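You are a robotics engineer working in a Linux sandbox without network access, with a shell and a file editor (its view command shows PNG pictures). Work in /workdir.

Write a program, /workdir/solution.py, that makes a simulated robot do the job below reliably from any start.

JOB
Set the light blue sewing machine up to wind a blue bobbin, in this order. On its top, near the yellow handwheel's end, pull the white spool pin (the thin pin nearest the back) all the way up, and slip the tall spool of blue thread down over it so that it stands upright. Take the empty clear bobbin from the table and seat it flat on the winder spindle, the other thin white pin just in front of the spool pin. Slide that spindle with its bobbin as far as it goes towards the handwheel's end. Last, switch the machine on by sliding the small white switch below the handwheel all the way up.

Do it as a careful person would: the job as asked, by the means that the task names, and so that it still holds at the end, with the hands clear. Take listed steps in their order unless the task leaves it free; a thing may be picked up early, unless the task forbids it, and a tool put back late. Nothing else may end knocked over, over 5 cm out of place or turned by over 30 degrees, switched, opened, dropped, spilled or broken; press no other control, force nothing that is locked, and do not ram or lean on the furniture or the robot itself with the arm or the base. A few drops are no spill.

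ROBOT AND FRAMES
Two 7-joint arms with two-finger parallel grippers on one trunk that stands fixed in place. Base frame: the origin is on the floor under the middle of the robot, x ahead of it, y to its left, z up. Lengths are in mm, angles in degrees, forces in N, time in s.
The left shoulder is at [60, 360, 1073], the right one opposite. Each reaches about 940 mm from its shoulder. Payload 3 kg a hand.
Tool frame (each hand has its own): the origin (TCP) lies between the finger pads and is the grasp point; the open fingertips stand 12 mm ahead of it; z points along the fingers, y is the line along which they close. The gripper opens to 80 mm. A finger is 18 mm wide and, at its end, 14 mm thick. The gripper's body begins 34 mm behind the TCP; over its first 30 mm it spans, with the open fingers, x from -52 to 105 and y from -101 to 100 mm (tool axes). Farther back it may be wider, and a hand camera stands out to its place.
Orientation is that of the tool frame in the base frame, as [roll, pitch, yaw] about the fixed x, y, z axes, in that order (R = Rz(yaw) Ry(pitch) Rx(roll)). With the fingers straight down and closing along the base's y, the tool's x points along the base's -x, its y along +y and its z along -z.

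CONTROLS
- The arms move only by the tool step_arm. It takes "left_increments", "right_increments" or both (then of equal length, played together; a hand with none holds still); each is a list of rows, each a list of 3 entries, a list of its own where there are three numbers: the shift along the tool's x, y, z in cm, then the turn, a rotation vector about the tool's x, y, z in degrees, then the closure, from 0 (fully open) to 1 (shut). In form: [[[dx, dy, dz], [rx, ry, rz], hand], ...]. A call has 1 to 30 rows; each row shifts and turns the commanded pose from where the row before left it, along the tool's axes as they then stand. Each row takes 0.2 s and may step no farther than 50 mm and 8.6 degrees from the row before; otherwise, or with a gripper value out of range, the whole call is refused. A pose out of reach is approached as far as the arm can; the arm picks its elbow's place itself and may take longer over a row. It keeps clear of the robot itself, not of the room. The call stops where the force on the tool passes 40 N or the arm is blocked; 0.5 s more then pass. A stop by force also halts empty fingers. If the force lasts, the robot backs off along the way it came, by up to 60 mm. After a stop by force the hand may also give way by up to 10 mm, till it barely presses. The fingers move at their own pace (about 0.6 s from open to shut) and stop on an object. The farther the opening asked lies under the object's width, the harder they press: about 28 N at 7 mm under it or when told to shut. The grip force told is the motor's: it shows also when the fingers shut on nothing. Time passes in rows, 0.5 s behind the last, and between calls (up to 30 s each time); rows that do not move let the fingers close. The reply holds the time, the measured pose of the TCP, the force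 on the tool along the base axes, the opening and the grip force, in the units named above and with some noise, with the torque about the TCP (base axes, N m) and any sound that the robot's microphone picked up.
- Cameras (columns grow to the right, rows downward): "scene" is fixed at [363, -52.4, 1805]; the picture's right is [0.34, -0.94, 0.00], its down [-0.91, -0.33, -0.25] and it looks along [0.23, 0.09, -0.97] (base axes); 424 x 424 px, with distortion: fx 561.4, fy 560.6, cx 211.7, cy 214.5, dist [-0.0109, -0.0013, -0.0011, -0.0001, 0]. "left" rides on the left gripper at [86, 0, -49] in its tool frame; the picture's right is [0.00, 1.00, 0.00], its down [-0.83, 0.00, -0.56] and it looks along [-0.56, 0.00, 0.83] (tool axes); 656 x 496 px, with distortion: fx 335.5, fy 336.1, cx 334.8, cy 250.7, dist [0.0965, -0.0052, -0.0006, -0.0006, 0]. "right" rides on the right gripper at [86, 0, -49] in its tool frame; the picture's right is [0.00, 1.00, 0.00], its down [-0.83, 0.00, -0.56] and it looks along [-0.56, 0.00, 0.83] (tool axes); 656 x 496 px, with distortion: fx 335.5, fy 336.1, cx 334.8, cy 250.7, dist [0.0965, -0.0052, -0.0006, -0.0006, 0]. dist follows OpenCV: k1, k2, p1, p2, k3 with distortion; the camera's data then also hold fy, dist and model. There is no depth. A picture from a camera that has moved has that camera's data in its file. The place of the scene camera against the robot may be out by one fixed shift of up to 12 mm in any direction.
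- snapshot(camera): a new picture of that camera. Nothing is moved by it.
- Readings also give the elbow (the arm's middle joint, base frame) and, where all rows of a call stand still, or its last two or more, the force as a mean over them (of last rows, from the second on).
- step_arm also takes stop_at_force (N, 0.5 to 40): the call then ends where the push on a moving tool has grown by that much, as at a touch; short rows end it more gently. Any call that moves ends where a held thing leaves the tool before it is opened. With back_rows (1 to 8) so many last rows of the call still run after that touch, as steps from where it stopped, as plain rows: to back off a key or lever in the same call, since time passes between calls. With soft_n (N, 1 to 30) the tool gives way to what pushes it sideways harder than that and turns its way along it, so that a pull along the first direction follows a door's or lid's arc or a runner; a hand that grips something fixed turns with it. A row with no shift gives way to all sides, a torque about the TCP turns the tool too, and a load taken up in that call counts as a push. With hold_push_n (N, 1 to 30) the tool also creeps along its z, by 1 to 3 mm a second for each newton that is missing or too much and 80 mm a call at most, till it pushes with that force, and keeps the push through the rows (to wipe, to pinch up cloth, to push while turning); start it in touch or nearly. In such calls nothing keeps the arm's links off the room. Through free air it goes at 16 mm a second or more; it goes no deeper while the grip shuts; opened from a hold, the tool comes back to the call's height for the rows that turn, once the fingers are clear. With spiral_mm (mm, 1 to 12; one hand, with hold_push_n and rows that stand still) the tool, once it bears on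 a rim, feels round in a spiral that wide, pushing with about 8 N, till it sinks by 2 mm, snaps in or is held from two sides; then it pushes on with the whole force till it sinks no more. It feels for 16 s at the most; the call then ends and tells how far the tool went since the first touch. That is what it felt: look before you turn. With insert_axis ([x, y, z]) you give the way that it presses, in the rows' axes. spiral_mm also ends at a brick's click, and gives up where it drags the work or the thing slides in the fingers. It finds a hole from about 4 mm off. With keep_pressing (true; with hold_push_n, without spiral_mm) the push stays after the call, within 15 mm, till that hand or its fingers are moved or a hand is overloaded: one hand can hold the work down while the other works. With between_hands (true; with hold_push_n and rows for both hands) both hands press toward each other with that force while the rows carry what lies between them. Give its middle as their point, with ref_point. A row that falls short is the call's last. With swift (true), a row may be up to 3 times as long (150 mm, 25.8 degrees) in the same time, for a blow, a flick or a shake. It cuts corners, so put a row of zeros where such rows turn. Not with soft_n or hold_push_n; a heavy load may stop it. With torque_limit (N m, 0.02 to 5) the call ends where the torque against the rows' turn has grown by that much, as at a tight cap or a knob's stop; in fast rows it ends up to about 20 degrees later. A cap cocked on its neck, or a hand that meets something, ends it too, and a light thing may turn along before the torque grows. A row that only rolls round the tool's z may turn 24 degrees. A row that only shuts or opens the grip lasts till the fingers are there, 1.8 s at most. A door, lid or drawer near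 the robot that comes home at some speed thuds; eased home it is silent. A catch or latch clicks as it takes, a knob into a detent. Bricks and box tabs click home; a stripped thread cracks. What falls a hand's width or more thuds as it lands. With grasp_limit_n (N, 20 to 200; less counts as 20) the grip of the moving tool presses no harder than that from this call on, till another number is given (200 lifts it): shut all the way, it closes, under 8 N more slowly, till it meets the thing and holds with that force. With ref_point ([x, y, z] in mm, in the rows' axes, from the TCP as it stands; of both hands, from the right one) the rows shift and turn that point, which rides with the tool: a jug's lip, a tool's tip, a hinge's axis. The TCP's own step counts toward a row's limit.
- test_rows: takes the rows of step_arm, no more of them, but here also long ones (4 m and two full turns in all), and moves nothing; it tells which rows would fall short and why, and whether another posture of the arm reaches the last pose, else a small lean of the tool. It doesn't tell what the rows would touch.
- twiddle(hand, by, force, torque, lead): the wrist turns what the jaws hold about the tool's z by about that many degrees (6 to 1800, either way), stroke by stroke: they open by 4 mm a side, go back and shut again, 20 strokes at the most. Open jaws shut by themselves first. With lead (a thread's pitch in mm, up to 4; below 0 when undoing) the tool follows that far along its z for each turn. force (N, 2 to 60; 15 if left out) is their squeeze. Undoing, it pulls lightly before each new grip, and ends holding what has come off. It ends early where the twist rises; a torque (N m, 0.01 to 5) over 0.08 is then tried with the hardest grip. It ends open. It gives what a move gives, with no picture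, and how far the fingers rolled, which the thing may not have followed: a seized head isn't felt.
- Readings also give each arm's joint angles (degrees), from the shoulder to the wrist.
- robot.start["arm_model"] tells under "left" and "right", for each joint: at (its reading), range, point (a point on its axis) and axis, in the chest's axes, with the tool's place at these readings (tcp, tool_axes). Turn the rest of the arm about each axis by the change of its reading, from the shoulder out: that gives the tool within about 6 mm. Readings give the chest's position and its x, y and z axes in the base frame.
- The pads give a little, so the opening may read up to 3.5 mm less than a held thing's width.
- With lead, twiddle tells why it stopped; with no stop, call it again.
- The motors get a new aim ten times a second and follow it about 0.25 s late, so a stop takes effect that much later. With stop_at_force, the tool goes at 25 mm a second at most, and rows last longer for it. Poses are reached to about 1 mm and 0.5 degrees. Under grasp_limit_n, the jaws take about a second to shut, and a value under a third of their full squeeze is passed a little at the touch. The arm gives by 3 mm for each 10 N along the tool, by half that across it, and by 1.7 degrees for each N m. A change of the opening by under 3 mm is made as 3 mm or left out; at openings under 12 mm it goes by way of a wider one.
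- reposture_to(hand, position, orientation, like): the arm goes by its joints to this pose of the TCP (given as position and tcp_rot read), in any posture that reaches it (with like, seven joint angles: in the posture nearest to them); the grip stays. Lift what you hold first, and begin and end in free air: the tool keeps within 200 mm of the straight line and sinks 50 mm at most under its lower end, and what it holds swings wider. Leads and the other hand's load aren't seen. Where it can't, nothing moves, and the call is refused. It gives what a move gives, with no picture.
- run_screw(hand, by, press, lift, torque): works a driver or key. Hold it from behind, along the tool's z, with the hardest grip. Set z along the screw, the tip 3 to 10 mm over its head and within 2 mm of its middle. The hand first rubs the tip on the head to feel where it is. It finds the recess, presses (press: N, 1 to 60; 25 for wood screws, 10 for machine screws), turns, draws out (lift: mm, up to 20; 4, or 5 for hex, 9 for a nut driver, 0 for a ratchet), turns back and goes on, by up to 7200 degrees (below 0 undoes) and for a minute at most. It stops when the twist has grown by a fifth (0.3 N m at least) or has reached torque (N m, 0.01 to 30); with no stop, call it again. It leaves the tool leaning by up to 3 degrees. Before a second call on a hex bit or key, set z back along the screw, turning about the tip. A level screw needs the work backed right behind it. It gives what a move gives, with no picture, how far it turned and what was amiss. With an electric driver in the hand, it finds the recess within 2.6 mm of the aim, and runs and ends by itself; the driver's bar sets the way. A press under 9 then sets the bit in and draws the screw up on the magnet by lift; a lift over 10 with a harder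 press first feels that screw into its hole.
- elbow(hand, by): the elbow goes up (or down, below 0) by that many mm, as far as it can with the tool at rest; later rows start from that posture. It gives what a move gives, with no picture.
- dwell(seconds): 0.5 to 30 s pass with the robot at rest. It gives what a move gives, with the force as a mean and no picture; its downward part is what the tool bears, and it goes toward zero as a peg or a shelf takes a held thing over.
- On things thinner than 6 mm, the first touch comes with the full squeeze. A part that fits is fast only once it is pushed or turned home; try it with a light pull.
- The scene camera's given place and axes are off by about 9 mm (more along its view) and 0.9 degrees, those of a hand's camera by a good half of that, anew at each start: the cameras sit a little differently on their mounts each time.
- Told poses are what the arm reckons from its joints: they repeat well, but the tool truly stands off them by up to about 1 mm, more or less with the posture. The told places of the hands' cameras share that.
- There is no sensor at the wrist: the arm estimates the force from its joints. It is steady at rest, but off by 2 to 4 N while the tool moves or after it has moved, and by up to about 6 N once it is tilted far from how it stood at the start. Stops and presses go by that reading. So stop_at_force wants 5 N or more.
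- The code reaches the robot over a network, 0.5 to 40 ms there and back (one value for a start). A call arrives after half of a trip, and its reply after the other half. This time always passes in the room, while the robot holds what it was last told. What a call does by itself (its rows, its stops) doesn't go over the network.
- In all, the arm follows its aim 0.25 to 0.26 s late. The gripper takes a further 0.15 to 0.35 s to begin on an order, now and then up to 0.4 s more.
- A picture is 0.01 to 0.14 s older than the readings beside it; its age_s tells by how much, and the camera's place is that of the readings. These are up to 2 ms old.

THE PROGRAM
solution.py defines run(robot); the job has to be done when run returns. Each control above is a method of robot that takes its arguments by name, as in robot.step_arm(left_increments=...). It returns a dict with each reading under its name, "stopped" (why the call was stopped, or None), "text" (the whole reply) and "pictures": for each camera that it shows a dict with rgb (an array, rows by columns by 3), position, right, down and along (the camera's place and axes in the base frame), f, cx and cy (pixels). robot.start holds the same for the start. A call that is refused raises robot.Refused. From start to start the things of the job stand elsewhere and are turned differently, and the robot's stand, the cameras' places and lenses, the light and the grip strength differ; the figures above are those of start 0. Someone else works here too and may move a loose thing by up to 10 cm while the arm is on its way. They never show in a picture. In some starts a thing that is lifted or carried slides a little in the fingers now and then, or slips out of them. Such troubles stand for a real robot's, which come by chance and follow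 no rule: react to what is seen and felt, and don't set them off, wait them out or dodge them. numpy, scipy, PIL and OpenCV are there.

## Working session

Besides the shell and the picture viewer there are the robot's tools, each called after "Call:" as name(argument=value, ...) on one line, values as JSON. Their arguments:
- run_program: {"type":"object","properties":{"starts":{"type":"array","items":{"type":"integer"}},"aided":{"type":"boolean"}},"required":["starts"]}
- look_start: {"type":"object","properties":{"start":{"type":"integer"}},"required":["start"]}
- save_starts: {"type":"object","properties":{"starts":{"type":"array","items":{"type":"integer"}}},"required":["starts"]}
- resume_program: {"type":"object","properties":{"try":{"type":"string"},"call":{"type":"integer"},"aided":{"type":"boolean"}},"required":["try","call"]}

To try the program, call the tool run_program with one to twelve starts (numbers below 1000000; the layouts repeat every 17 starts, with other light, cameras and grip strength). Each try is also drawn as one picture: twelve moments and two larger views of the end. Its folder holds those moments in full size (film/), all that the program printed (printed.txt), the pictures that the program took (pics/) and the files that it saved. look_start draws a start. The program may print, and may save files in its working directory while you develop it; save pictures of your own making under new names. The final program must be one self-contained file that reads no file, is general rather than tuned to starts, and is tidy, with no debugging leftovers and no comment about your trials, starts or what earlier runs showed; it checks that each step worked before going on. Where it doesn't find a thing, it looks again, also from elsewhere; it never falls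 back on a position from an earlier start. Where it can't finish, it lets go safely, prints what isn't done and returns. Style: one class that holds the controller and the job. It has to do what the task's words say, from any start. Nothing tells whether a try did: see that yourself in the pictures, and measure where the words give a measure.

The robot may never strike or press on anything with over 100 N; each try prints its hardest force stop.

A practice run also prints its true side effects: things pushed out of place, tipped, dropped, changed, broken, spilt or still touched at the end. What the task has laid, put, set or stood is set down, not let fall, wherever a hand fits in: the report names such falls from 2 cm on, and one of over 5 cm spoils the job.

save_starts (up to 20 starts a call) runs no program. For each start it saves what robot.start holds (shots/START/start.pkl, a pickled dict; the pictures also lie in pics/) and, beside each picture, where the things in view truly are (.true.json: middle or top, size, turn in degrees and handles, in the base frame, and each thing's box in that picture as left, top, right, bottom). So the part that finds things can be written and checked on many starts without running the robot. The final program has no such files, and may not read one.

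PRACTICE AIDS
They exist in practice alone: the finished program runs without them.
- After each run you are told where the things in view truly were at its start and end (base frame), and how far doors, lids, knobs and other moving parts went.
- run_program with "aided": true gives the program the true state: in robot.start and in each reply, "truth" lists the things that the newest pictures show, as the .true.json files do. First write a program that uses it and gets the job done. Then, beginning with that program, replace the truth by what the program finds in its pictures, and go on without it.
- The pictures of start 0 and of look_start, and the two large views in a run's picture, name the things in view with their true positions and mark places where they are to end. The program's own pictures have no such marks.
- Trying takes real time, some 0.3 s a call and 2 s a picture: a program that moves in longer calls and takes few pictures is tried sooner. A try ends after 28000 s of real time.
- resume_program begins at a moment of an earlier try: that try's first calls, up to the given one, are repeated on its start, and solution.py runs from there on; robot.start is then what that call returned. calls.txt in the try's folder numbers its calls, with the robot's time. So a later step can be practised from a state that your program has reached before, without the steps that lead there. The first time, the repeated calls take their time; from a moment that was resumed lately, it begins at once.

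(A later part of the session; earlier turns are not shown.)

```bash
cd /workdir; cat dev/p2_job.py
```

```text
def blue_patch(view):
    """The middle pixel of the largest light blue patch, or None."""
    pixels = view.rgb.reshape(-1, 3)
    grey = np.median(pixels[pixels.sum(1) > np.median(pixels.sum(1))], 0)
    red, green, blue = np.moveaxis(view.rgb / grey, 2, 0)
    mask = ((blue > 1.2 * red) & (green > 1.08 * red) & (blue > 0.75)).astype(np.uint8)
    mask = cv2.morphologyEx(mask, cv2.MORPH_CLOSE, np.ones((5, 5), np.uint8))
    _, _, stats, middles = cv2.connectedComponentsWithStats(mask)
    areas = stats[1:, cv2.CC_STAT_AREA]
    return middles[1 + np.argmax(areas)] if areas.size and areas.max() > 1000 else None


def has_edges(view, pixels):
    """Whether there is a sharper edge near each pixel than the table's own grain shows."""
    smooth = np.log(cv2.GaussianBlur(view.rgb, (0, 0), 1.0) + 20)
    gx, gy = (cv2.Sobel(smooth, cv2.CV_32F, *order, scale=1 / 8) for order in ((1, 0), (0, 1)))
    strength = cv2.dilate(np.hypot(gx, gy).max(2), np.ones((5, 5), np.uint8))
    return sample(strength, pixels)[:, 0] > 0.045


# ---------------------------------------------------------------- loose things

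def is_lying(sighting):
    return abs(sighting.top[2]) < 0.5


def seen_axes(view, sighting):
    """The thing's axes, with z at the end and x at the side that face the camera."""
    sight = view.eye - sighting.centre
    end = np.copysign(1, sight @ sighting.top) * sighting.top
    across = np.cross(end, sight) / np.linalg.norm(np.cross(end, sight))
    return np.c_[np.cross(across, end), across, end]


def seen_parts(view, sighting):
    return placed(sighting.kind.parts, sighting.centre, seen_axes(view, sighting))


def shows_side(view, sighting):
    sight = view.eye - sighting.centre
    return abs(sight @ sighting.top) / np.linalg.norm(sight) < 0.93


def colours(view, sighting, points):
    """The picture's colours at points given in the thing's axes."""
    return sample(view.rgb, project(view, sighting.centre + points @ seen_axes(view, sighting).T)) + 1


def ring_colour(view, sighting, radius, height, spread):
    """The colour on an arc round the thing's axis that spreads from the side facing the camera."""
    angles = np.radians(np.linspace(-spread, spread, 15))
    arc = np.c_[radius * np.cos(angles), radius * np.sin(angles), np.full_like(angles, height)]
    return np.median(colours(view, sighting, arc), 0)


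def has_blue_thread(view, sighting):
    red, green, blue = ring_colour(view, sighting, 12, -10, 50) / np.median(view.rgb, (0, 1))
    return blue > 1.4 * red and blue > 1.2 * green


def has_no_thread(view, sighting):
    """Whether no part of the bobbin is much darker, in any colour, than the table round it."""
    inside = colours(view, sighting, lathe(0, *product((1, 3, 5, 7, 9), (-4.5, 0, 4.5))))
    around = ring_colour(view, sighting, 19, -BOBBIN_HEIGHT / 2, 180)
    return np.percentile((inside / around).min(1), 3) > 0.65


def label_end(view, sighting):
    """The direction of the spool's end that bears the yellow label."""
    face = colours(view, sighting, lathe(0, *product((6, 7.5, 9), [SPOOL_HEIGHT / 2])))
    red, _, blue = (face / ring_colour(view, sighting, SPOOL_RADIUS, SPOOL_HEIGHT / 2 - 1.3, 50)).T
    return seen_axes(view, sighting)[:, 2] * (1 if np.percentile(blue / red, 25) < 0.83 else -1)


def shows_pin_tip(view, sighting):
    """Whether the spool's dark hole is filled by the white tip of the raised pin."""
    tip, label = (ring_colour(view, sighting, radius, SPOOL_HEIGHT / 2, 180)[1] for radius in (0.8, 7.5))
    return tip > 0.85 * label


def locate(view, guess):
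    """The thing as it is seen near the guess, on the same level."""
    parts = placed(seen_parts(view, guess), -guess.centre)
    _, shift = best_shift(view, placed(parts, guess.centre), guess.centre, 8)
    values, value = fit(view, lambda v: placed(parts, v[:3], turn(v[3] * UP)),
                        [*(guess.centre + shift), 0], [3, 3, 0.3, 10 if is_lying(guess) else 0.1])
    whole = in_picture(view, project(view, values[:3]), 20) and uncovered(
        view, project(view, values[None, :3]), view.covers, 5)[0]
    return Sighting(guess.kind, values[:3], turn(values[3] * UP) @ guess.top, value if whole else 0.0)


def postures(kind, spot):
    """The ways in which a thing can rest on a spot of the table: standing first, then lying."""
    return ([Sighting(kind, spot + kind.height / 2 * UP)]
            + [Sighting(kind, spot + kind.radius * UP, level(heading)) for heading in range(0, 180, 15)])


def seek(view, guess):
    """The likeliest sightings of a thing in the posture of the guess, far round it."""
    spots = candidates(view, lambda spot: seen_parts(view, guess._replace(centre=spot)), guess.centre, 210,
                       2 if is_lying(guess) else 8)
    return [locate(view, guess._replace(centre=spot)) for spot in spots]


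def grip_pose(sighting, grip):
    """The hand's pose on a thing; on a low one the fingertips are just over the table."""
    kind, tilt = sighting.kind, np.radians(grip.tilt)
    tips = FINGER_TIP * np.cos(tilt) + FINGER_HALF_WIDTH * abs(np.sin(tilt)) + 1
    height = tips - kind.radius if is_lying(sighting) else max(tips, kind.grip_height) - kind.height / 2
    return sighting.centre + height * UP - grip.back * level(grip.heading), tool_axes(grip.heading, grip.tilt)


def righting_grips(sighting):
    """The grips from which the hand's whole range of tilt stands a lying thing up, or lays an upturned one down."""
    if not is_lying(sighting):
        ends = [level(heading) for heading in range(0, 360, 10)]
    else:
        ends = [sighting.top] if sighting.kind is SPOOL else [sighting.top, -sighting.top]
    return [Grip(bearing(side * end), tilt, 0, 2 * sighting.kind.radius)
            for end in ends for side, tilt in ((1, TILT_BACK), (-1, TILT_AHEAD))]


def any_grips(sighting):
    """The grips that at least serve to carry a thing elsewhere."""
    kind = sighting.kind
    if is_lying(sighting):
        spans = [(bearing(turn(angle * UP) @ sighting.top), kind.height if angle % 180 else 2 * kind.radius)
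                 for angle in (0, 90, 180, 270)]
    else:
        spans = [(heading, 2 * kind.radius) for heading in range(-170, 71, 10)]
    return [Grip(heading, tilt, back, width)
            for (heading, width), tilt, back in product(spans, range(TILT_BACK, TILT_AHEAD + 1, 15), (0, 4, 8))]


# Each kind that is mounted has a post, a seat under it, and the hand's heading there.
SPOOL = SimpleNamespace(name="blue spool", parts=spool_parts(), radius=SPOOL_RADIUS, height=SPOOL_HEIGHT,
                        clear_score=0.47, is_wanted=has_blue_thread, grip_height=28.0, heading=-35.0,
                        tip=(PIN_TOP + PIN_TRAVEL) * UP, seat=np.zeros(3))
BOBBIN = SimpleNamespace(name="empty bobbin", parts=bobbin_parts(), radius=BOBBIN_RADIUS, height=BOBBIN_HEIGHT,
                         clear_score=0.49, is_wanted=has_no_thread, grip_height=13.0, heading=-20.0,
                         tip=SPINDLE + SPINDLE_TOP * UP, seat=SPINDLE + SPINDLE_SEAT * UP)
WOUND_BOBBIN = SimpleNamespace(name="wound bobbin", parts=wound_bobbin_parts(), radius=BOBBIN_RADIUS,
                               height=BOBBIN_HEIGHT, clear_score=0.52)


# ---------------------------------------------------------------- the controller and the job

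class BobbinWinding:
    """Drives both arms through the job. A step that goes wrong raises RuntimeError and is tried anew."""

    def __init__(self, robot):
        self.robot, self.state = robot, robot.start
        self.aims = {hand: self.pose(hand)[0] for hand in SHOULDERS}
        self.opening = dict.fromkeys(SHOULDERS, FULL_GAP)
        self.camera_errors = {hand: [] for hand in SHOULDERS}
        self.origin, self.yaw = None, 0.0
        self.lift = self.slide = 0.0
        self.spool_on = self.bobbin_on = False
        self.others, self.clutter = [], cKDTree(np.empty((0, 2)))
        self.load, self.last_held = None, {}

    # ---- arms

    def pose(self, hand):
        angles = self.state[hand + "_tcp_rot"]
        return (np.array(self.state[hand + "_position"], float),
                Rotation.from_euler("xyz", angles, degrees=True).as_matrix())

    def gap(self, hand):
        return self.state[hand + "_finger_gap"]

    def check_load(self):
        if self.load:
            kind = self.load.kind
            self.last_held[kind.name] = self.pose("left")[0]
            if self.gap("left") < self.load.grip.width - 6:
                self.load = None
                raise RuntimeError(f"the {kind.name} slipped out")

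    def drive(self, hand, position, axes, stride, **options):
        """Goes straight towards a pose in rows of at most stride; tells whether the arm was stopped."""
        start, start_axes = self.aims[hand], self.pose(hand)[1]
        shift, length = position - start, np.linalg.norm(position - start)
        twist = np.zeros(3) if axes is None else Rotation.from_matrix(start_axes.T @ axes).as_rotvec(degrees=True)
        count = int(np.ceil(max(length / stride, np.linalg.norm(twist) / 6, 1)))
        rows = [[(shift @ start_axes @ turn(twist * k / count) / count / 10).tolist(), (twist / count).tolist(),
                 1 - self.opening[hand] / FULL_GAP] for k in range(count)]
        for first in range(0, count, 30):
            self.state = self.robot.step_arm(**{hand + "_increments": rows[first:first + 30]}, **options)
            if self.state["stopped"]:
                break

        # The arm lands with some scatter, so a short move corrects the aim only in part.
        reached = self.pose(hand)[0]
        if self.state["stopped"]:
            position = start + shift * ((reached - start) @ shift) / max(length ** 2, 1e-6)
        rough = length > 25 or np.linalg.norm(reached - position) > 4
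        self.aims[hand] = position + (reached - position) * (1 if rough else 0.3)
        self.check_load()
        return bool(self.state["stopped"])

    def head_for(self, hand, position, axes=None, stride=35.0):
        """Goes through free air as near to a pose as the arm can."""
        if self.drive(hand, position, axes, stride):
            raise RuntimeError(f"the {hand} arm was stopped: {self.state['stopped']}")

    def move(self, hand, position, axes=None, stride=35.0):
        self.head_for(hand, position, axes, stride)
        if np.linalg.norm(self.pose(hand)[0] - position) > 12:
            raise RuntimeError(f"the {hand} arm can't reach its aim")

    def settle(self, hand, position, axes):
        """Moves, and makes up for what the arm falls short by."""
        for _ in range(3):
            self.move(hand, position, axes, 15.0)
            if np.linalg.norm(self.pose(hand)[0] - position) < 0.5:
                break

    def feel(self, hand, position, force, stride=2.0, axes=None):
        """Goes slowly towards a position; tells whether it met something with that force."""
        return self.drive(hand, position, axes, stride, stop_at_force=force)

    def shift(self, hand, offset, stride=10.0):
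        self.head_for(hand, self.aims[hand] + offset, None, stride)

    def rise(self, hand, height):
        if self.aims[hand][2] < height - 3:
            self.shift(hand, (height - self.aims[hand][2]) * UP, 25.0)

    def open_to(self, hand, opening):
        self.opening[hand] = opening
        self.shift(hand, np.zeros(3))

    def park(self, hand):
        """Takes the hand up, then back in front of its shoulder."""
        if self.origin is not None:
            self.rise(hand, self.origin[2] + 110)
        self.opening[hand] = FULL_GAP
        self.move(hand, SHOULDERS[hand] + PARKED, tool_axes(0))

    def reaches(self, hand, position, axes):
        """Whether the arm takes this pose with ease."""
        wrist = position - WRIST_BEHIND * axes[:, 2] - SHOULDERS[hand]
        stretch = np.hypot(wrist @ axes[:, 2], np.linalg.norm(np.cross(wrist, axes[:, 2])) - WRIST_ASIDE)
        return (LEAST_STRETCH < np.linalg.norm(wrist[:2]) and stretch < EASY_STRETCH
                and -171 < bearing(-axes[:, 0]) < min(bearing(wrist) + 105, 71))

    def least_tilt(self, hand, position, heading):
        """How far the fingers must lean towards the heading to reach the position."""
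        return next((tilt for tilt in range(40) if self.reaches(hand, position, tool_axes(heading, tilt))), 40)

    # ---- cameras

    def snap(self, hand):
        """A picture from the hand's camera at rest, with the camera's place in the tool frame."""
        self.state = self.robot.dwell(seconds=0.5)
        self.check_load()
        view = make_view(self.robot.snapshot(camera=hand)["pictures"][hand])
        position, axes = self.pose(hand)
        view.eye, view.axes = (view.eye - position) @ axes, axes.T @ view.axes
        return view

    def calibrate(self, hand):
        """Finds the camera's error from the open fingers, seen against three backgrounds."""
        views = []
        for heading in (-30, 30, 0):
            self.move(hand, SHOULDERS[hand] + PARKED, tool_axes(heading))
            views.append(self.snap(hand))
        merged = SimpleNamespace(**vars(views[0]))
        merged.fields = {ink: np.mean([direction_field(view, ink) for view in views], 0) for ink in (DARK, ANY)}
        fingers, along = finger_parts(self.gap(hand)), merged.axes[:, 2]
        tries = [(*best_shift(merged, placed(fingers, depth), depth, 18, along), depth)
                 for depth in np.outer(np.arange(-27, 28, 1.5), along)]
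        _, shift, depth = max(tries, key=lambda item: item[0])
        for view in views:
            self.note_camera_error(hand, view, depth + shift)
        if not self.camera_errors[hand]:
            raise RuntimeError(f"the {hand} camera doesn't show its fingers")

    def note_camera_error(self, hand, view, guess):
        fingers = finger_parts(self.gap(hand))
        error, value = fit(view, lambda v: placed(fingers, v[:3], turn(v[3:])),
                           [*guess, 0, 0, 0], [3, 3, 3, 0.3, 0.3, 0.5])
        if value > 0.6:
            self.camera_errors[hand].append(error)

    def look(self, hand):
        """A view from the hand's camera in the base frame, with the camera's place corrected."""
        view = self.snap(hand)
        position, axes = self.pose(hand)
        if self.gap(hand) > FULL_GAP - 2:
            self.note_camera_error(hand, view, np.median(self.camera_errors[hand], 0)[:3])
        error = np.median(self.camera_errors[hand], 0)
        undo = axes @ turn(error[3:]).T
        view.eye, view.axes = position + undo @ (view.eye - error[:3]), undo @ view.axes
        view.covers = [cover_of(view, position + cover @ axes.T) for cover in finger_covers(self.gap(hand))]
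        return view

    # ---- the machine

    def on_machine(self, point):
        return self.origin + turn(self.yaw * UP) @ point

    def top_parts(self, view, values, slide):
        """The machine's top for the values of its origin and its turn, the nearest post first."""
        origin, axes = values[:3], turn(values[3:])
< truncated lines 309-585 >
..., self.gap("left") + 10)
        self.shift("left", 55 * UP, 8)

    def fetch(self, kind):
        """Finds the thing and lifts it, held so that the hand can bring it upright over its post.

        One that has tumbled, stands in a tight place or is barely held is first set down anew.
        """
        over_post = self.on_machine(kind.tip) + (kind.grip_height + 20) * UP
        least = self.least_tilt("left", over_post, self.yaw + kind.heading)
        mounting = [Grip(heading, least + more, 0, 2 * kind.radius)
                    for heading, more in product(range(-170, 71, 5), (0, 5, 10))]
        for bonus in (40, 100, 200, 400, 800, 800, 800):
            for sighting in self.sightings(kind):
                self.others = [other for other in self.others if np.linalg.norm(other.centre - sighting.centre) > 15]
                sighting = self.look_closely(sighting) if kind.name in self.last_held else sighting
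                if sighting:
                    good_grips = mounting if sighting.top[2] > 0.5 else righting_grips(sighting)
                    grip = self.choose_grip(sighting, good_grips, bonus)
                    if grip and self.grasp(sighting, grip):
                        break
            else:
                raise RuntimeError(f"the {kind.name} wasn't found within reach")
            if grip not in good_grips:
                self.put_down(grip.tilt)
            elif good_grips is not mounting:
                self.put_down(TILT_BACK + TILT_AHEAD - grip.tilt)
            elif self.measure_load(self.look("left")) > kind.height / 2:
                self.feel("left", self.aims["left"] - 35 * UP, 6, 1.5)
                self.let_go()
            else:
                return
        raise RuntimeError(f"the {kind.name} can't be taken upright")

    # ---- bringing a thing onto its post

    def load_foot(self):
        """The middle of the held thing's lower end, in the tool frame."""
        return self.load.centre - self.load.top * self.load.kind.height / 2

    def load_place(self):
        position, axes = self.pose("left")
        return position + axes @ self.load_foot()

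    def measure_load(self, view):
        """Corrects how the held thing lies in the hand; tells how far it has slid down there."""
        (position, axes), load, covers = self.pose("left"), self.load, view.covers
        held = Sighting(load.kind, position + axes @ load.taken_at, axes @ load.top)
        parts, ways = seen_parts(view, held), np.array([np.cross(axes[:, 1], UP), axes[:, 1], -UP])

        def model(values):
            return placed(parts, values @ ways)

        view.covers = covers if load.kind is SPOOL else []
        shifts = box([0], [-0.5, 0, 0.5], np.arange(-1, 0.7 * load.kind.height, 0.5))
        guess = max(shifts, key=lambda shift: score(view, model(shift)))
        values, value = fit(view, model, guess, [0.5, 1, 1], (3, 2, 1.5))
        if value < 0.3:
            raise RuntimeError(f"the {load.kind.name} isn't seen in the hand")
        view.covers = covers + [cover_of(view, np.vstack([part.points for part in model(values)]))]
        load.centre = load.taken_at + values @ ways @ axes
        return values[2]

    def upright_pose(self, foot):
        """The pose of the hand that holds its load upright with the lower end at foot."""
        axes = tool_axes(self.yaw + self.load.kind.heading, self.load.grip.tilt)
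        axes = turn(np.degrees(np.cross(axes @ self.load.top, UP))) @ axes
        return foot - axes @ self.load_foot(), axes

    def lower(self, foot, force, stride):
        position, axes = self.upright_pose(foot)
        self.feel("left", position, force, stride, axes)

    def line_up(self):
        """Brings the load's hole over the tip of its post, both seen in the same pictures."""
        kind = self.load.kind
        position, _ = self.upright_pose(self.on_machine(kind.tip) + 35 * UP)
        self.cross(position, self.yaw + kind.heading, self.load.grip.tilt)
        for _ in range(5):
            view = self.look("left")
            self.measure_load(view)
            if not self.measure_machine(view):
                raise RuntimeError("the machine's top isn't seen where it was")
            aim = self.on_machine(kind.tip) + 5 * UP
            miss = self.load_place() - aim
            if np.linalg.norm(miss[:2]) < 1.5 and miss[2] < 1.5:
                break
            self.lower(aim, 8, 4)

    def enter_spindle(self):
        """Taps the bobbin on the spindle's tip, each time where the hole is likeliest, till it goes on."""
        tip = self.on_machine(BOBBIN.tip)
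        offsets = box(np.linspace(-2, 2, 41), np.linspace(-1.2, 1.2, 25), [0])
        chances = np.exp(-0.5 * np.sum((offsets[:, :2] / [0.6, 0.35]) ** 2, 1))
        spots = tip + offsets @ turn((self.yaw + BOBBIN.heading) * UP).T
        for _ in range(8):
            spot = spots[np.argmax(chances)]
            self.move("left", *self.upright_pose(spot + 2.5 * UP))
            self.lower(spot - 4 * UP, 8, 0.8)
            foot = self.load_place()
            if foot[2] < tip[2] - 2.5:
                return
            self.load.centre = self.load.centre - max(0, foot[2] - tip[2]) * UP @ self.pose("left")[1]
            chances *= 1 - 0.85 * np.exp(-(np.linalg.norm((spots - foot)[:, :2], axis=1) / 0.5) ** 4)
        raise RuntimeError("the bobbin doesn't go onto the spindle")

    def seat_load(self, over, heights, force, stride):
        """Lowers the load along the upright through a point, and lets go once it is on its seat."""
        kind = self.load.kind
        seat, play = self.on_machine(kind.seat)[2], 1 + kind.height / 11
        for height in heights:
            self.lower(np.append(over[:2], seat + height), force, stride)
            if self.load_place()[2] > seat + max(height, 0) + play:
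                self.measure_load(self.look("left"))
                break
        if self.load_place()[2] > seat + play:
            raise RuntimeError(f"the {kind.name} doesn't go down onto its seat")
        self.let_go()

    def check_pin(self):
        """Sees whether the spool is on its pin, and how far that is up."""
        self.hover("left", [0, 0, 110], -20)
        view, seat = self.look("left"), self.on_machine(SPOOL_HEIGHT / 2 * UP)
        spool = locate(view, Sighting(SPOOL, seat))
        self.spool_on = spool.score > 0.45 and np.linalg.norm(spool.centre - seat) < 3.5
        self.measure_machine(view)
        if self.spool_on:
            seated = Sighting(SPOOL, self.on_machine(SPOOL_HEIGHT / 2 * UP))
            self.lift = PIN_TRAVEL if shows_pin_tip(view, seated) else 0.0
        else:
            self.lift, _ = self.read_travel(view, pin_parts, PIN_TRAVEL)

    def check_spindle(self):
        """Sees whether the bobbin is on the spindle."""
        self.hover("left", SPINDLE + [0, 15, 75], -10)
        view = self.look("left")
        _, value = self.read_travel(view, lambda raised: loaded_spindle_parts(self.slide, raised), SPINDLE_TOP - 5)
        self.bobbin_on = value > 0.45

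    # ---- the steps of the job

    def read_lift(self):
        self.hover("right", [10, 10, 80], 0)
        self.lift, _ = self.read_travel(self.view_of_machine("right"), pin_parts, PIN_TRAVEL)

    def raise_pin(self):
        if self.origin is None:
            self.find_machine()
        self.read_lift()
        self.opening["right"] = 20.0
        axes = tool_axes(self.yaw - 15)
        self.move("right", self.on_machine([0, 0, 75]), axes)
        if self.feel("right", self.on_machine((self.lift + 32) * UP), 8, 5, axes):
            raise RuntimeError("something is in the way over the spool pin")
        self.view_of_machine("right")
        self.feel("right", self.on_machine((self.lift + 14.5) * UP), 8, 3, axes)
        self.open_to("right", 0.0)
        if not 2.5 < self.gap("right") < 6.5:
            raise RuntimeError("the fingers didn't close on the spool pin")
        top = self.pose("right")[0] + (PIN_TRAVEL - self.lift) * UP
        if self.lift < PIN_TRAVEL - 4:
            self.feel("right", top - 3 * UP, 12, 3)
        self.feel("right", top + 3 * UP, 6, 0.5)
        self.open_to("right", 20.0)
        self.shift("right", 25 * UP)
        self.lift = PIN_TRAVEL
        self.read_lift()
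        if self.lift < PIN_TRAVEL - 1:
            raise RuntimeError("the spool pin isn't all the way up")
        self.park("right")

    def mount_spool(self):
        if SPOOL.name in self.last_held:
            self.check_pin()
        if not self.spool_on:
            if self.lift < PIN_TRAVEL - 1:
                self.park("left")
                self.raise_pin()
            self.fetch(SPOOL)
            self.line_up()
            self.seat_load(self.origin, (46, 38, 26, 14, 3, -2), 6, 1.5)
            self.check_pin()
        if not self.spool_on:
            raise RuntimeError("the spool doesn't stand on the pin")
        if self.lift < PIN_TRAVEL - 2:
            heading = self.yaw + SPOOL.heading
            grip = Grip(heading, self.least_tilt("left", self.on_machine(60 * UP), heading), 0, 2 * SPOOL_RADIUS)
            self.grasp(Sighting(SPOOL, self.on_machine(SPOOL_HEIGHT / 2 * UP)), grip)
            raise RuntimeError("the spool pushed the pin down")

    def mount_bobbin(self):
        if BOBBIN.name in self.last_held:
            self.check_spindle()
        if not self.bobbin_on:
            self.fetch(BOBBIN)
            self.line_up()
            self.enter_spindle()
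            self.seat_load(self.load_place(), (7, -2), 8, 1)
            self.check_spindle()
        if not self.bobbin_on:
            raise RuntimeError("the bobbin isn't on the spindle")
        self.park("left")

    def slide_winder(self):
        self.hover("right", SPINDLE + [10, 10, 80], 0)
        self.view_of_machine("right")
        self.opening["right"] = 9.0
        axes = tool_axes(self.yaw - 49)
        self.move("right", self.on_machine(SPINDLE + 75 * UP), axes)
        self.settle("right", self.on_machine(SPINDLE + [-self.slide, 0, 50]), axes)
        self.view_of_machine("right")
        touch = self.on_machine(SPINDLE + [-self.slide, 0, SPINDLE_SEAT + BOBBIN_HEIGHT + FINGER_TIP])
        self.feel("right", touch + 6 * UP, 8, 3, axes)
        self.feel("right", touch - 4 * UP, 6, 1)
        if abs(self.pose("right")[0][2] - touch[2]) > 2.5:
            raise RuntimeError("the fingers don't find the bobbin on its seat")
        self.shift("right", 0.9 * UP)
        self.open_to("right", 0.0)
        if not 2.5 < self.gap("right") < 6.5:
            raise RuntimeError("the fingers didn't close on the spindle")
        self.feel("right", self.pose("right")[0] - turn(self.yaw * UP) @ [WINDER_TRAVEL + 3, 0, 0], 7, 0.5)
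        self.open_to("right", 14.0)
        self.shift("right", 45 * UP, 8)
        self.hover("right", SPINDLE + [0, 20, 75], 0)
        travel, _ = self.read_travel(self.view_of_machine("right"), loaded_spindle_parts, WINDER_TRAVEL)
        if travel < WINDER_TRAVEL - 0.6:
            raise RuntimeError("the spindle isn't all the way over")

    def read_switch(self):
        view = self.look("right")
        axes = turn(self.yaw * UP)

        def model(values):
            return placed(switch_parts(values[3]), values[:3], axes)

        tries = [(*best_shift(view, model([*self.origin, travel]), self.on_machine(SWITCH), 6, axes[:, 0]), travel)
                 for travel in np.linspace(0, SWITCH_TRAVEL, 11)]
        _, shift, travel = max(tries, key=lambda item: item[0])
        values, value = fit(view, model, [*(self.origin + shift), travel], [0.5, 2, 2, 1])
        if value < 0.5:
            raise RuntimeError("the switch isn't seen")
        self.origin = values[:3]
        return values[3]

    def switch_on(self):
        """Pushes the knob up with the edge of one fingertip, which keeps the hand beside the handwheel."""
        axes = tool_axes(self.yaw, 55)
        self.opening["right"] = 40.0
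        edge = axes @ [-FINGER_HALF_WIDTH, -self.opening["right"] / 2 - 5, FINGER_TIP]
        under = SWITCH + [-2.3, 0, -11]
        self.rise("right", self.origin[2] + 75)
        self.move("right", self.on_machine([-170, 80, 80]), tool_axes(self.yaw, 30))
        self.move("right", self.on_machine([-125, 82, -120]), axes)
        self.read_switch()
        self.settle("right", self.on_machine(under - [15, 0, 0]) - edge, axes)
        self.read_switch()
        self.feel("right", self.on_machine(under) - edge, 6, 2, axes)
        self.feel("right", self.aims["right"] + (SWITCH_TRAVEL + 10) * UP, 8, 1)
        self.shift("right", -2 * UP)
        self.move("right", self.on_machine([-125, 82, -120]), axes, 10)
        travel = self.read_switch()
        self.move("right", self.on_machine([-170, 80, 80]), tool_axes(self.yaw, 30))
        if travel < SWITCH_TRAVEL - 0.7:
            raise RuntimeError("the switch isn't all the way up")
        self.park("right")

    # ---- the whole job

    def start_up(self):
        for hand in SHOULDERS:
            self.calibrate(hand)

    def withdraw(self):
        """Puts down what is carried, and takes both hands clear of the work."""
        if self.load:
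            self.put_down(self.load.grip.tilt)
        for hand in SHOULDERS:
            if self.opening[hand] == 0:
                self.open_to(hand, self.gap(hand) + 8)
            position, axes = self.pose(hand)
            if hand == "right" and self.origin is not None and position[2] < self.origin[2]:
                self.shift(hand, -70 * axes[:, 2])
            if np.linalg.norm(position - SHOULDERS[hand] - PARKED) > 20:
                self.park(hand)

    def attempt(self, step):
        """Tries a step till it works, each time from a clear start; tells whether it did."""
        setbacks = Counter()
        while sum(setbacks.values()) < 8 and max(setbacks.values(), default=0) < 3:
            try:
                if setbacks:
                    self.withdraw()
                step()
                return True
            except (RuntimeError, ValueError, cv2.error, self.robot.Refused) as reason:
                print("Setback:", reason)
                setbacks[str(reason)] += 1
        return False

    def run(self):
        steps = [(self.start_up, "the cameras aren't checked"),
                 (self.raise_pin, "the spool pin isn't up"),
                 (self.mount_spool, "the spool isn't on its pin"),
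                 (self.mount_bobbin, "the bobbin isn't on the spindle"),
                 (self.slide_winder, "the spindle isn't slid over"),
                 (self.switch_on, "the machine isn't switched on")]
        for index, (step, _) in enumerate(steps):
            if not self.attempt(step):
                self.attempt(self.withdraw)
                print("Not done:", "; ".join(missing for _, missing in steps[index:]))
                return
        print("The machine is set up to wind the bobbin.")


def run(robot):
    BobbinWinding(robot).run()
```

```bash
cd /workdir; sed -n 305,590p dev/p2_job.py
```

```text
    def top_parts(self, view, values, slide):
        """The machine's top for the values of its origin and its turn, the nearest post first."""
        origin, axes = values[:3], turn(values[3:])
        spool = [Part(lathe(0, (SPOOL_RADIUS + 1, 0), (SPOOL_RADIUS + 1, SPOOL_HEIGHT)))]
        posts = [(STOPPER, stopper_parts()),
                 (SPINDLE, loaded_spindle_parts(slide) if self.bobbin_on else spindle_parts(slide)),
                 (np.zeros(3), spool if self.spool_on else pin_parts(self.lift))]
        posts.sort(key=lambda post: np.linalg.norm(view.eye - self.on_machine(post[0])))
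        return placed([part for _, parts in posts for part in parts], origin, axes)

    def measure_machine(self, view, within=6.0):
        """Corrects the machine's place from a view; tells whether it was seen near the old one."""
        guess = np.array([*self.origin, 0, 0, self.yaw])
        tries = [(*best_shift(view, self.top_parts(view, guess, slide), self.on_machine(SPINDLE), within), slide)
                 for slide in (0.0, WINDER_TRAVEL)]
        _, shift, slide = max(tries, key=lambda item: item[0])
        guess[:3] += shift
        values, value = fit(view, lambda v: self.top_parts(view, v, slide), guess,
                            [3, 3, 2, 0.3, 0.3, 1], (8, 5, 3, 2, 1.5))
        if value > 0.45:
            self.origin, self.yaw, self.slide = values[:3], values[5], slide
        return value > 0.45

    def search_view(self, view, around):
        """Seeks the spool pin and the stopper at their distance from each other."""
        pins = candidates(view, lambda spot: placed(pin_parts(self.lift), spot), around, 180, 5)
        stoppers = candidates(view, lambda spot: placed(stopper_parts(), spot - STOPPER), around, 180, 8)
        best = (0.55, None)
        for pin, stopper in product(pins, stoppers):
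            scale = np.linalg.norm(STOPPER) / max(np.linalg.norm(stopper - pin), 1)
            if 0.7 < scale < 1.3:
                yaw = (bearing(stopper - pin) - bearing(STOPPER) + 180) % 360 - 180
                parts = stopper_parts() + spindle_parts() + pin_parts(self.lift)
                values, value = fit(view, lambda v: placed(parts, v[:3], turn(v[3] * UP)),
                                    [*(view.eye + (pin - view.eye) * scale), yaw], [20, 20, 20, 10], (8, 5, 3, 2, 1.5))
                best = max(best, (value, values), key=lambda item: item[0])
        if best[1] is not None:
            self.origin, self.yaw = best[1][:3], best[1][3]
        return best[1] is not None

    def find_machine(self):
        """Looks from above where the scene camera shows light blue, then round about."""
        scene = make_view(self.robot.snapshot(camera="scene")["pictures"]["scene"])
        patch, ahead = blue_patch(scene), SHOULDERS["right"] + [640, 200, -110]
        middle = ahead if patch is None else onto_plane(scene, patch, ahead)
        for offset in ([0, 0], [-90, 0], [0, -120], [0, 120], [80, 0], [-90, -240], [-90, 240]):
            around = middle + [offset[0] - 80, offset[1] - 20, 0]
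            self.move("right", around + [-50, 0, 200], tool_axes(0))
            if self.search_view(self.look("right"), around):
                return
        raise RuntimeError("the sewing machine wasn't found")

    def hover(self, hand, point, heading):
        """Takes the hand to a point over the machine."""
        position, heading = self.on_machine(point), self.yaw + heading
        self.rise(hand, position[2])
        self.move(hand, position, tool_axes(heading, self.least_tilt(hand, position, heading)))

    def view_of_machine(self, hand):
        """A view in which the machine's place was measured."""
        view = self.look(hand)
        if not self.measure_machine(view) and not self.measure_machine(view, 110):
            raise RuntimeError("the machine's top isn't seen where it was")
        return view

    def read_travel(self, view, parts_at, full):
        """How far along its travel a sliding part stands, given its parts at any travel, and the score."""
        def model(values):
            return placed(parts_at(values[0]), self.origin, turn(self.yaw * UP))
        guess = max(np.linspace(0, full, 33), key=lambda travel: score(view, model([travel])))
        values, value = fit(view, model, [guess], [1])
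        return values[0], value

    # ---- the table

    def on_table(self, x, y):
        return self.on_machine([x, y, -MACHINE_HEIGHT])

    def room(self, points, things):
        """How far each point is from the machine and from the things."""
        local = (points - self.origin) @ turn(self.yaw * UP)
        distances = [np.maximum(low - local, local - high).max(-1) for low, high in MACHINE_BOXES]
        for kind, centre, top, _ in things:
            along = (points - centre) @ top
            aside = np.sqrt(abs(((points - centre) ** 2).sum(-1) - along ** 2))
            distances.append(np.maximum(aside - kind.radius, abs(along) - kind.height / 2))
        return np.min(distances, 0)

    def in_sight(self, points, eye, things, margin=0.0):
        rays = points + np.multiply.outer(np.linspace(0, 1, 25) ** 2, eye - points)
        return self.room(rays, things).min(0) > margin

    def hindrance(self, position, axes, opening):
        """0 for a pose of the left hand with ample room round it, infinite for one that it can't take."""
        if not self.reaches("left", position, axes):
            return np.inf
        points = position + hand_points(opening) @ axes.T
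        room = self.room(points, self.others).min()
        low = points[points[:, 2] < self.on_table(0, 0)[2] + 35, :2]
        weights = np.where(np.linalg.norm(low - position[:2], axis=1) > opening / 2 + 20, 5, 0.5)
        crowding = weights @ (self.clutter.query(low)[0] < 10)
        return 10 * max(0, 6 - room) + max(0, 20 - room) + crowding if room > 1 else np.inf

    def cross(self, position, heading, tilt):
        """Takes the left hand up, across and down to a pose; over the machine, if anything is in the way."""
        start, axes = self.pose("left")
        angles = np.linspace((bearing(-axes[:, 0]), np.degrees(np.arcsin(-axes[2, 0]))), (heading, tilt), 9)
        path, high = np.linspace(start, position, 9), self.origin[2] + 110
        above = np.append(position[:2], max(position[2], self.on_table(0, 0)[2] + CROSSING_HEIGHT))
        path[:, 2] = max(min(start[2], high), above[2])
        room = [self.room(point + hand_points(self.opening["left"]) @ tool_axes(*pair).T, self.others).min()
                for point, pair in zip(path, angles)]
        if min(room) < min(20, room[0], room[-1]) - 1:
            path[:, 2] = max(high, position[2])
        self.rise("left", path[0, 2])
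        for k in (4, 8) if np.ptp(angles[:, 0]) > 120 else (8,):
            self.head_for("left", path[k], tool_axes(*angles[k]))
        if np.linalg.norm(self.pose("left")[0] - above) > 3:
            self.move("left", above, tool_axes(heading, tilt))
        if above[2] > position[2] and self.feel("left", position, 10, 5, tool_axes(heading, tilt)):
            raise RuntimeError("the left hand met something on its way down")

    def scan(self, middle, heading, wanted=None):
        """Looks at the table round middle, notes what is there, and returns the sightings of the wanted kind."""
        self.opening["left"] = FULL_GAP
        for height in (190, 310):
            position = middle + height * (UP - level(heading) / 4)
            if self.hindrance(position, tool_axes(heading), FULL_GAP) == 0:
                self.cross(position, heading, 0)
                return self.read_table(self.look("left"), middle, wanted)
        return []

    def read_table(self, view, middle, wanted):
        things, found = [], []
        for kind in (SPOOL, BOBBIN, WOUND_BOBBIN):
            may_lie = kind is wanted and kind.name in self.last_held
            seen = [sighting for guess in postures(kind, middle)[:None if may_lie else 1]
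                    for sighting in seek(view, guess)]
            for sighting in sorted(seen, key=lambda item: -item.score):
                if sighting.score > 0.4 and self.in_sight(sighting.centre, view.eye, things):
                    if kind is wanted and shows_side(view, sighting) and kind.is_wanted(view, sighting):
                        found.append(sighting)
                    if sighting.score > kind.clear_score:
                        things.append(sighting)
        self.others += things
        self.note_clutter(view, middle, things)
        return found

    def note_clutter(self, view, middle, things):
        """Marks the spots round middle where the view shows anything but bare table and the known things."""
        def in_view(spots):
            return (abs(spots - middle).max(1) < 241) & uncovered(view, project(view, spots), view.covers, 16)

        spots = square(middle, 240, 6)
        spots = spots[in_view(spots)]
        spots = spots[has_edges(view, project(view, spots))]
        spots = spots[self.in_sight(spots, view.eye, things, 7)]
        old = np.c_[self.clutter.data, np.full(self.clutter.n, middle[2])]
        self.clutter = cKDTree(np.vstack([old[~in_view(old)], spots])[:, :2])

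    def sightings(self, kind):
        """Searches ever more of the table; yields clear sightings of the kind at once, doubtful ones last."""
        if not self.clutter.n:
            self.scan(self.on_table(-150, 230), 0)
        usual = self.on_table(20, 290)
        last = np.append(self.last_held.get(kind.name, usual)[:2], usual[2])
        spots = [self.on_table(x, y) for x, y in product((-300, -140, 20, 180), (40, 220, 400, 580))]
        spots = sorted(spots + [last], key=lambda spot: np.linalg.norm(spot - last))
        self.others = []
        for heading in (0, -150):
            doubtful = []
            for middle in [usual] + spots:
                for rank, sighting in enumerate(self.scan(middle, heading, kind)):
                    if rank < 2 and sighting.score > kind.clear_score:
                        yield sighting
                    else:
                        doubtful.append(sighting)
            yield from sorted(doubtful, key=lambda item: -item.score)[:5]

    # ---- picking up and putting down

    def is_hidden(self, sighting, position, axes):
        """Whether anything stands between a thing and the camera of the left hand in this pose."""
        points = sighting.centre + np.outer([-0.4, 0.4], sighting.kind.height * sighting.top)
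        return not self.in_sight(points, position + axes @ CAMERA, self.others, 3).all()

    def look_closely(self, sighting):
        """A thing that may have tumbled as it is seen from near by, or None; a spool's top is its label."""
        def cost(pose, end):
            height, heading, tilt = pose
            position, axes = sighting.centre + height * UP, tool_axes(heading, tilt)
            return (self.hindrance(position, axes, FULL_GAP) + 100 * self.is_hidden(sighting, position, axes)
                    + 30 * level(heading) @ end + (height + tilt) / 10)

        kind, poses = sighting.kind, list(product((90, 130), range(-170, 71, 15), (0, 15, 30)))
        spot = np.append(sighting.centre[:2], self.on_table(0, 0)[2])
        axis = sighting.top if is_lying(sighting) else level(0)
        for end in sorted((axis, -axis), key=lambda end: end @ (spot - SHOULDERS["left"])):
            height, heading, tilt = pose = min(poses, key=lambda pose: cost(pose, end))
            if cost(pose, end) < np.inf:
                self.cross(sighting.centre + height * UP, heading, tilt)
                view = self.look("left")
                near = max((locate(view, guess) for guess in postures(kind, spot)), key=lambda item: item.score)
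                if near.score > SURE_SCORE and kind.is_wanted(view, near):
                    return near._replace(top=label_end(view, near)) if kind is SPOOL else near
        return None

    def choose_grip(self, sighting, good_grips, bonus):
        """The grip with most room round the hand, with a bonus for the good ones; None if there is none."""
        straight = bearing(sighting.centre - SHOULDERS["left"])

        def cost(grip):
            position, axes = grip_pose(sighting, grip)
            return (self.hindrance(position, axes, grip.width + GRIP_PLAY) + bonus * (grip not in good_grips)
                    + 15 * self.is_hidden(sighting, position + 35 * UP, axes)
                    + 3 * grip.back + abs(grip.tilt) / 3 + abs(grip.heading - straight) / 20)

        grip = min(good_grips + any_grips(sighting), key=cost)
        return grip if cost(grip) < np.inf else None

    def grasp(self, sighting, grip):
        """Comes down on a thing, watching that it is there, and lifts it; tells whether it was there."""
        kind = sighting.kind
        self.opening["left"] = grip.width + GRIP_PLAY
        self.cross(grip_pose(sighting, grip)[0] + 80 * UP, grip.heading, grip.tilt)
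        for least_score, height in ((SURE_SCORE, 35), (0.35, 8)):
            if not is_lying(sighting):
                view = self.look("left")
                sighting = locate(view, sighting)
                if sighting.score < least_score or (height > 10 and not kind.is_wanted(view, sighting)):
                    return False
            position, axes = grip_pose(sighting, grip)
            if self.feel("left", position + height * UP, 8, 4, axes):
                break
        else:
            if kind is SPOOL and not is_lying(sighting):
                self.feel("left", position, 8, 2, axes)
            else:
                self.feel("left", position - 5 * UP, 6, 1.5, axes)
                self.shift("left", 0.8 * UP)
        if self.pose("left")[0][2] > position[2] + 5:
            raise RuntimeError(f"the hand met something on its way to the {kind.name}")
        self.open_to("left", 0.0)
        if not -4 < self.gap("left") - grip.width < 2:
            raise RuntimeError(f"the fingers didn't close on the {kind.name}")
        position, axes = self.pose("left")
        centre = (sighting.centre - position) @ axes * [1, 0, 1]
        self.load = SimpleNamespace(kind=kind, grip=grip, top=sighting.top @ axes, centre=centre, taken_at=centre)
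        self.shift("left", 30 * UP)
        return True

    def put_down(self, tilt):
        """Sets the held thing down where the table has most room, with the hand at this tilt."""
        load, kind = self.load, self.load.kind
        opening, upright = load.grip.width + GRIP_PLAY, tool_axes(0, tilt)[2] @ load.top
        depth = (kind.height / 2 * abs(upright) + kind.radius * np.sqrt(abs(1 - upright ** 2))
                 - tool_axes(0, tilt)[2] @ load.centre)

        def cost(place):
            spot, heading = place
            axes = tool_axes(heading, tilt)
            total = (self.hindrance(spot + depth * UP, axes, opening) + np.linalg.norm(spot - start) / 30
                     + max(0, 50 - self.room(spot, self.others)) + 2 * max(0, 35 - self.clutter.query(spot[:2])[0]))
            rest = Sighting(kind, spot + kind.radius * UP, axes @ load.top)
            if is_lying(rest) and total < np.inf:
                total += min(self.hindrance(*grip_pose(rest, grip), 2 * kind.radius + GRIP_PLAY)
                             for grip in righting_grips(rest))
            return total

        start = self.pose("left")[0]
        spot, heading = min(product(square(self.on_table(-10, 320), 100, 20), range(-160, 61, 20)), key=cost)
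        self.shift("left", 50 * UP, 25)
        self.cross(spot + (depth + 75) * UP, heading, tilt)
        self.feel("left", spot + (depth + 6) * UP, 8, 5)
        self.feel("left", spot + (depth - 6) * UP, 6, 1.5)
        self.let_go()

    def let_go(self):
        self.load = None
        self.open_to("left", self.gap("left") + 10)
        self.shift("left", 55 * UP, 8)

    def fetch(self, kind):
        """Finds the thing and lifts it, held so that the hand can bring it upright over its post.
```

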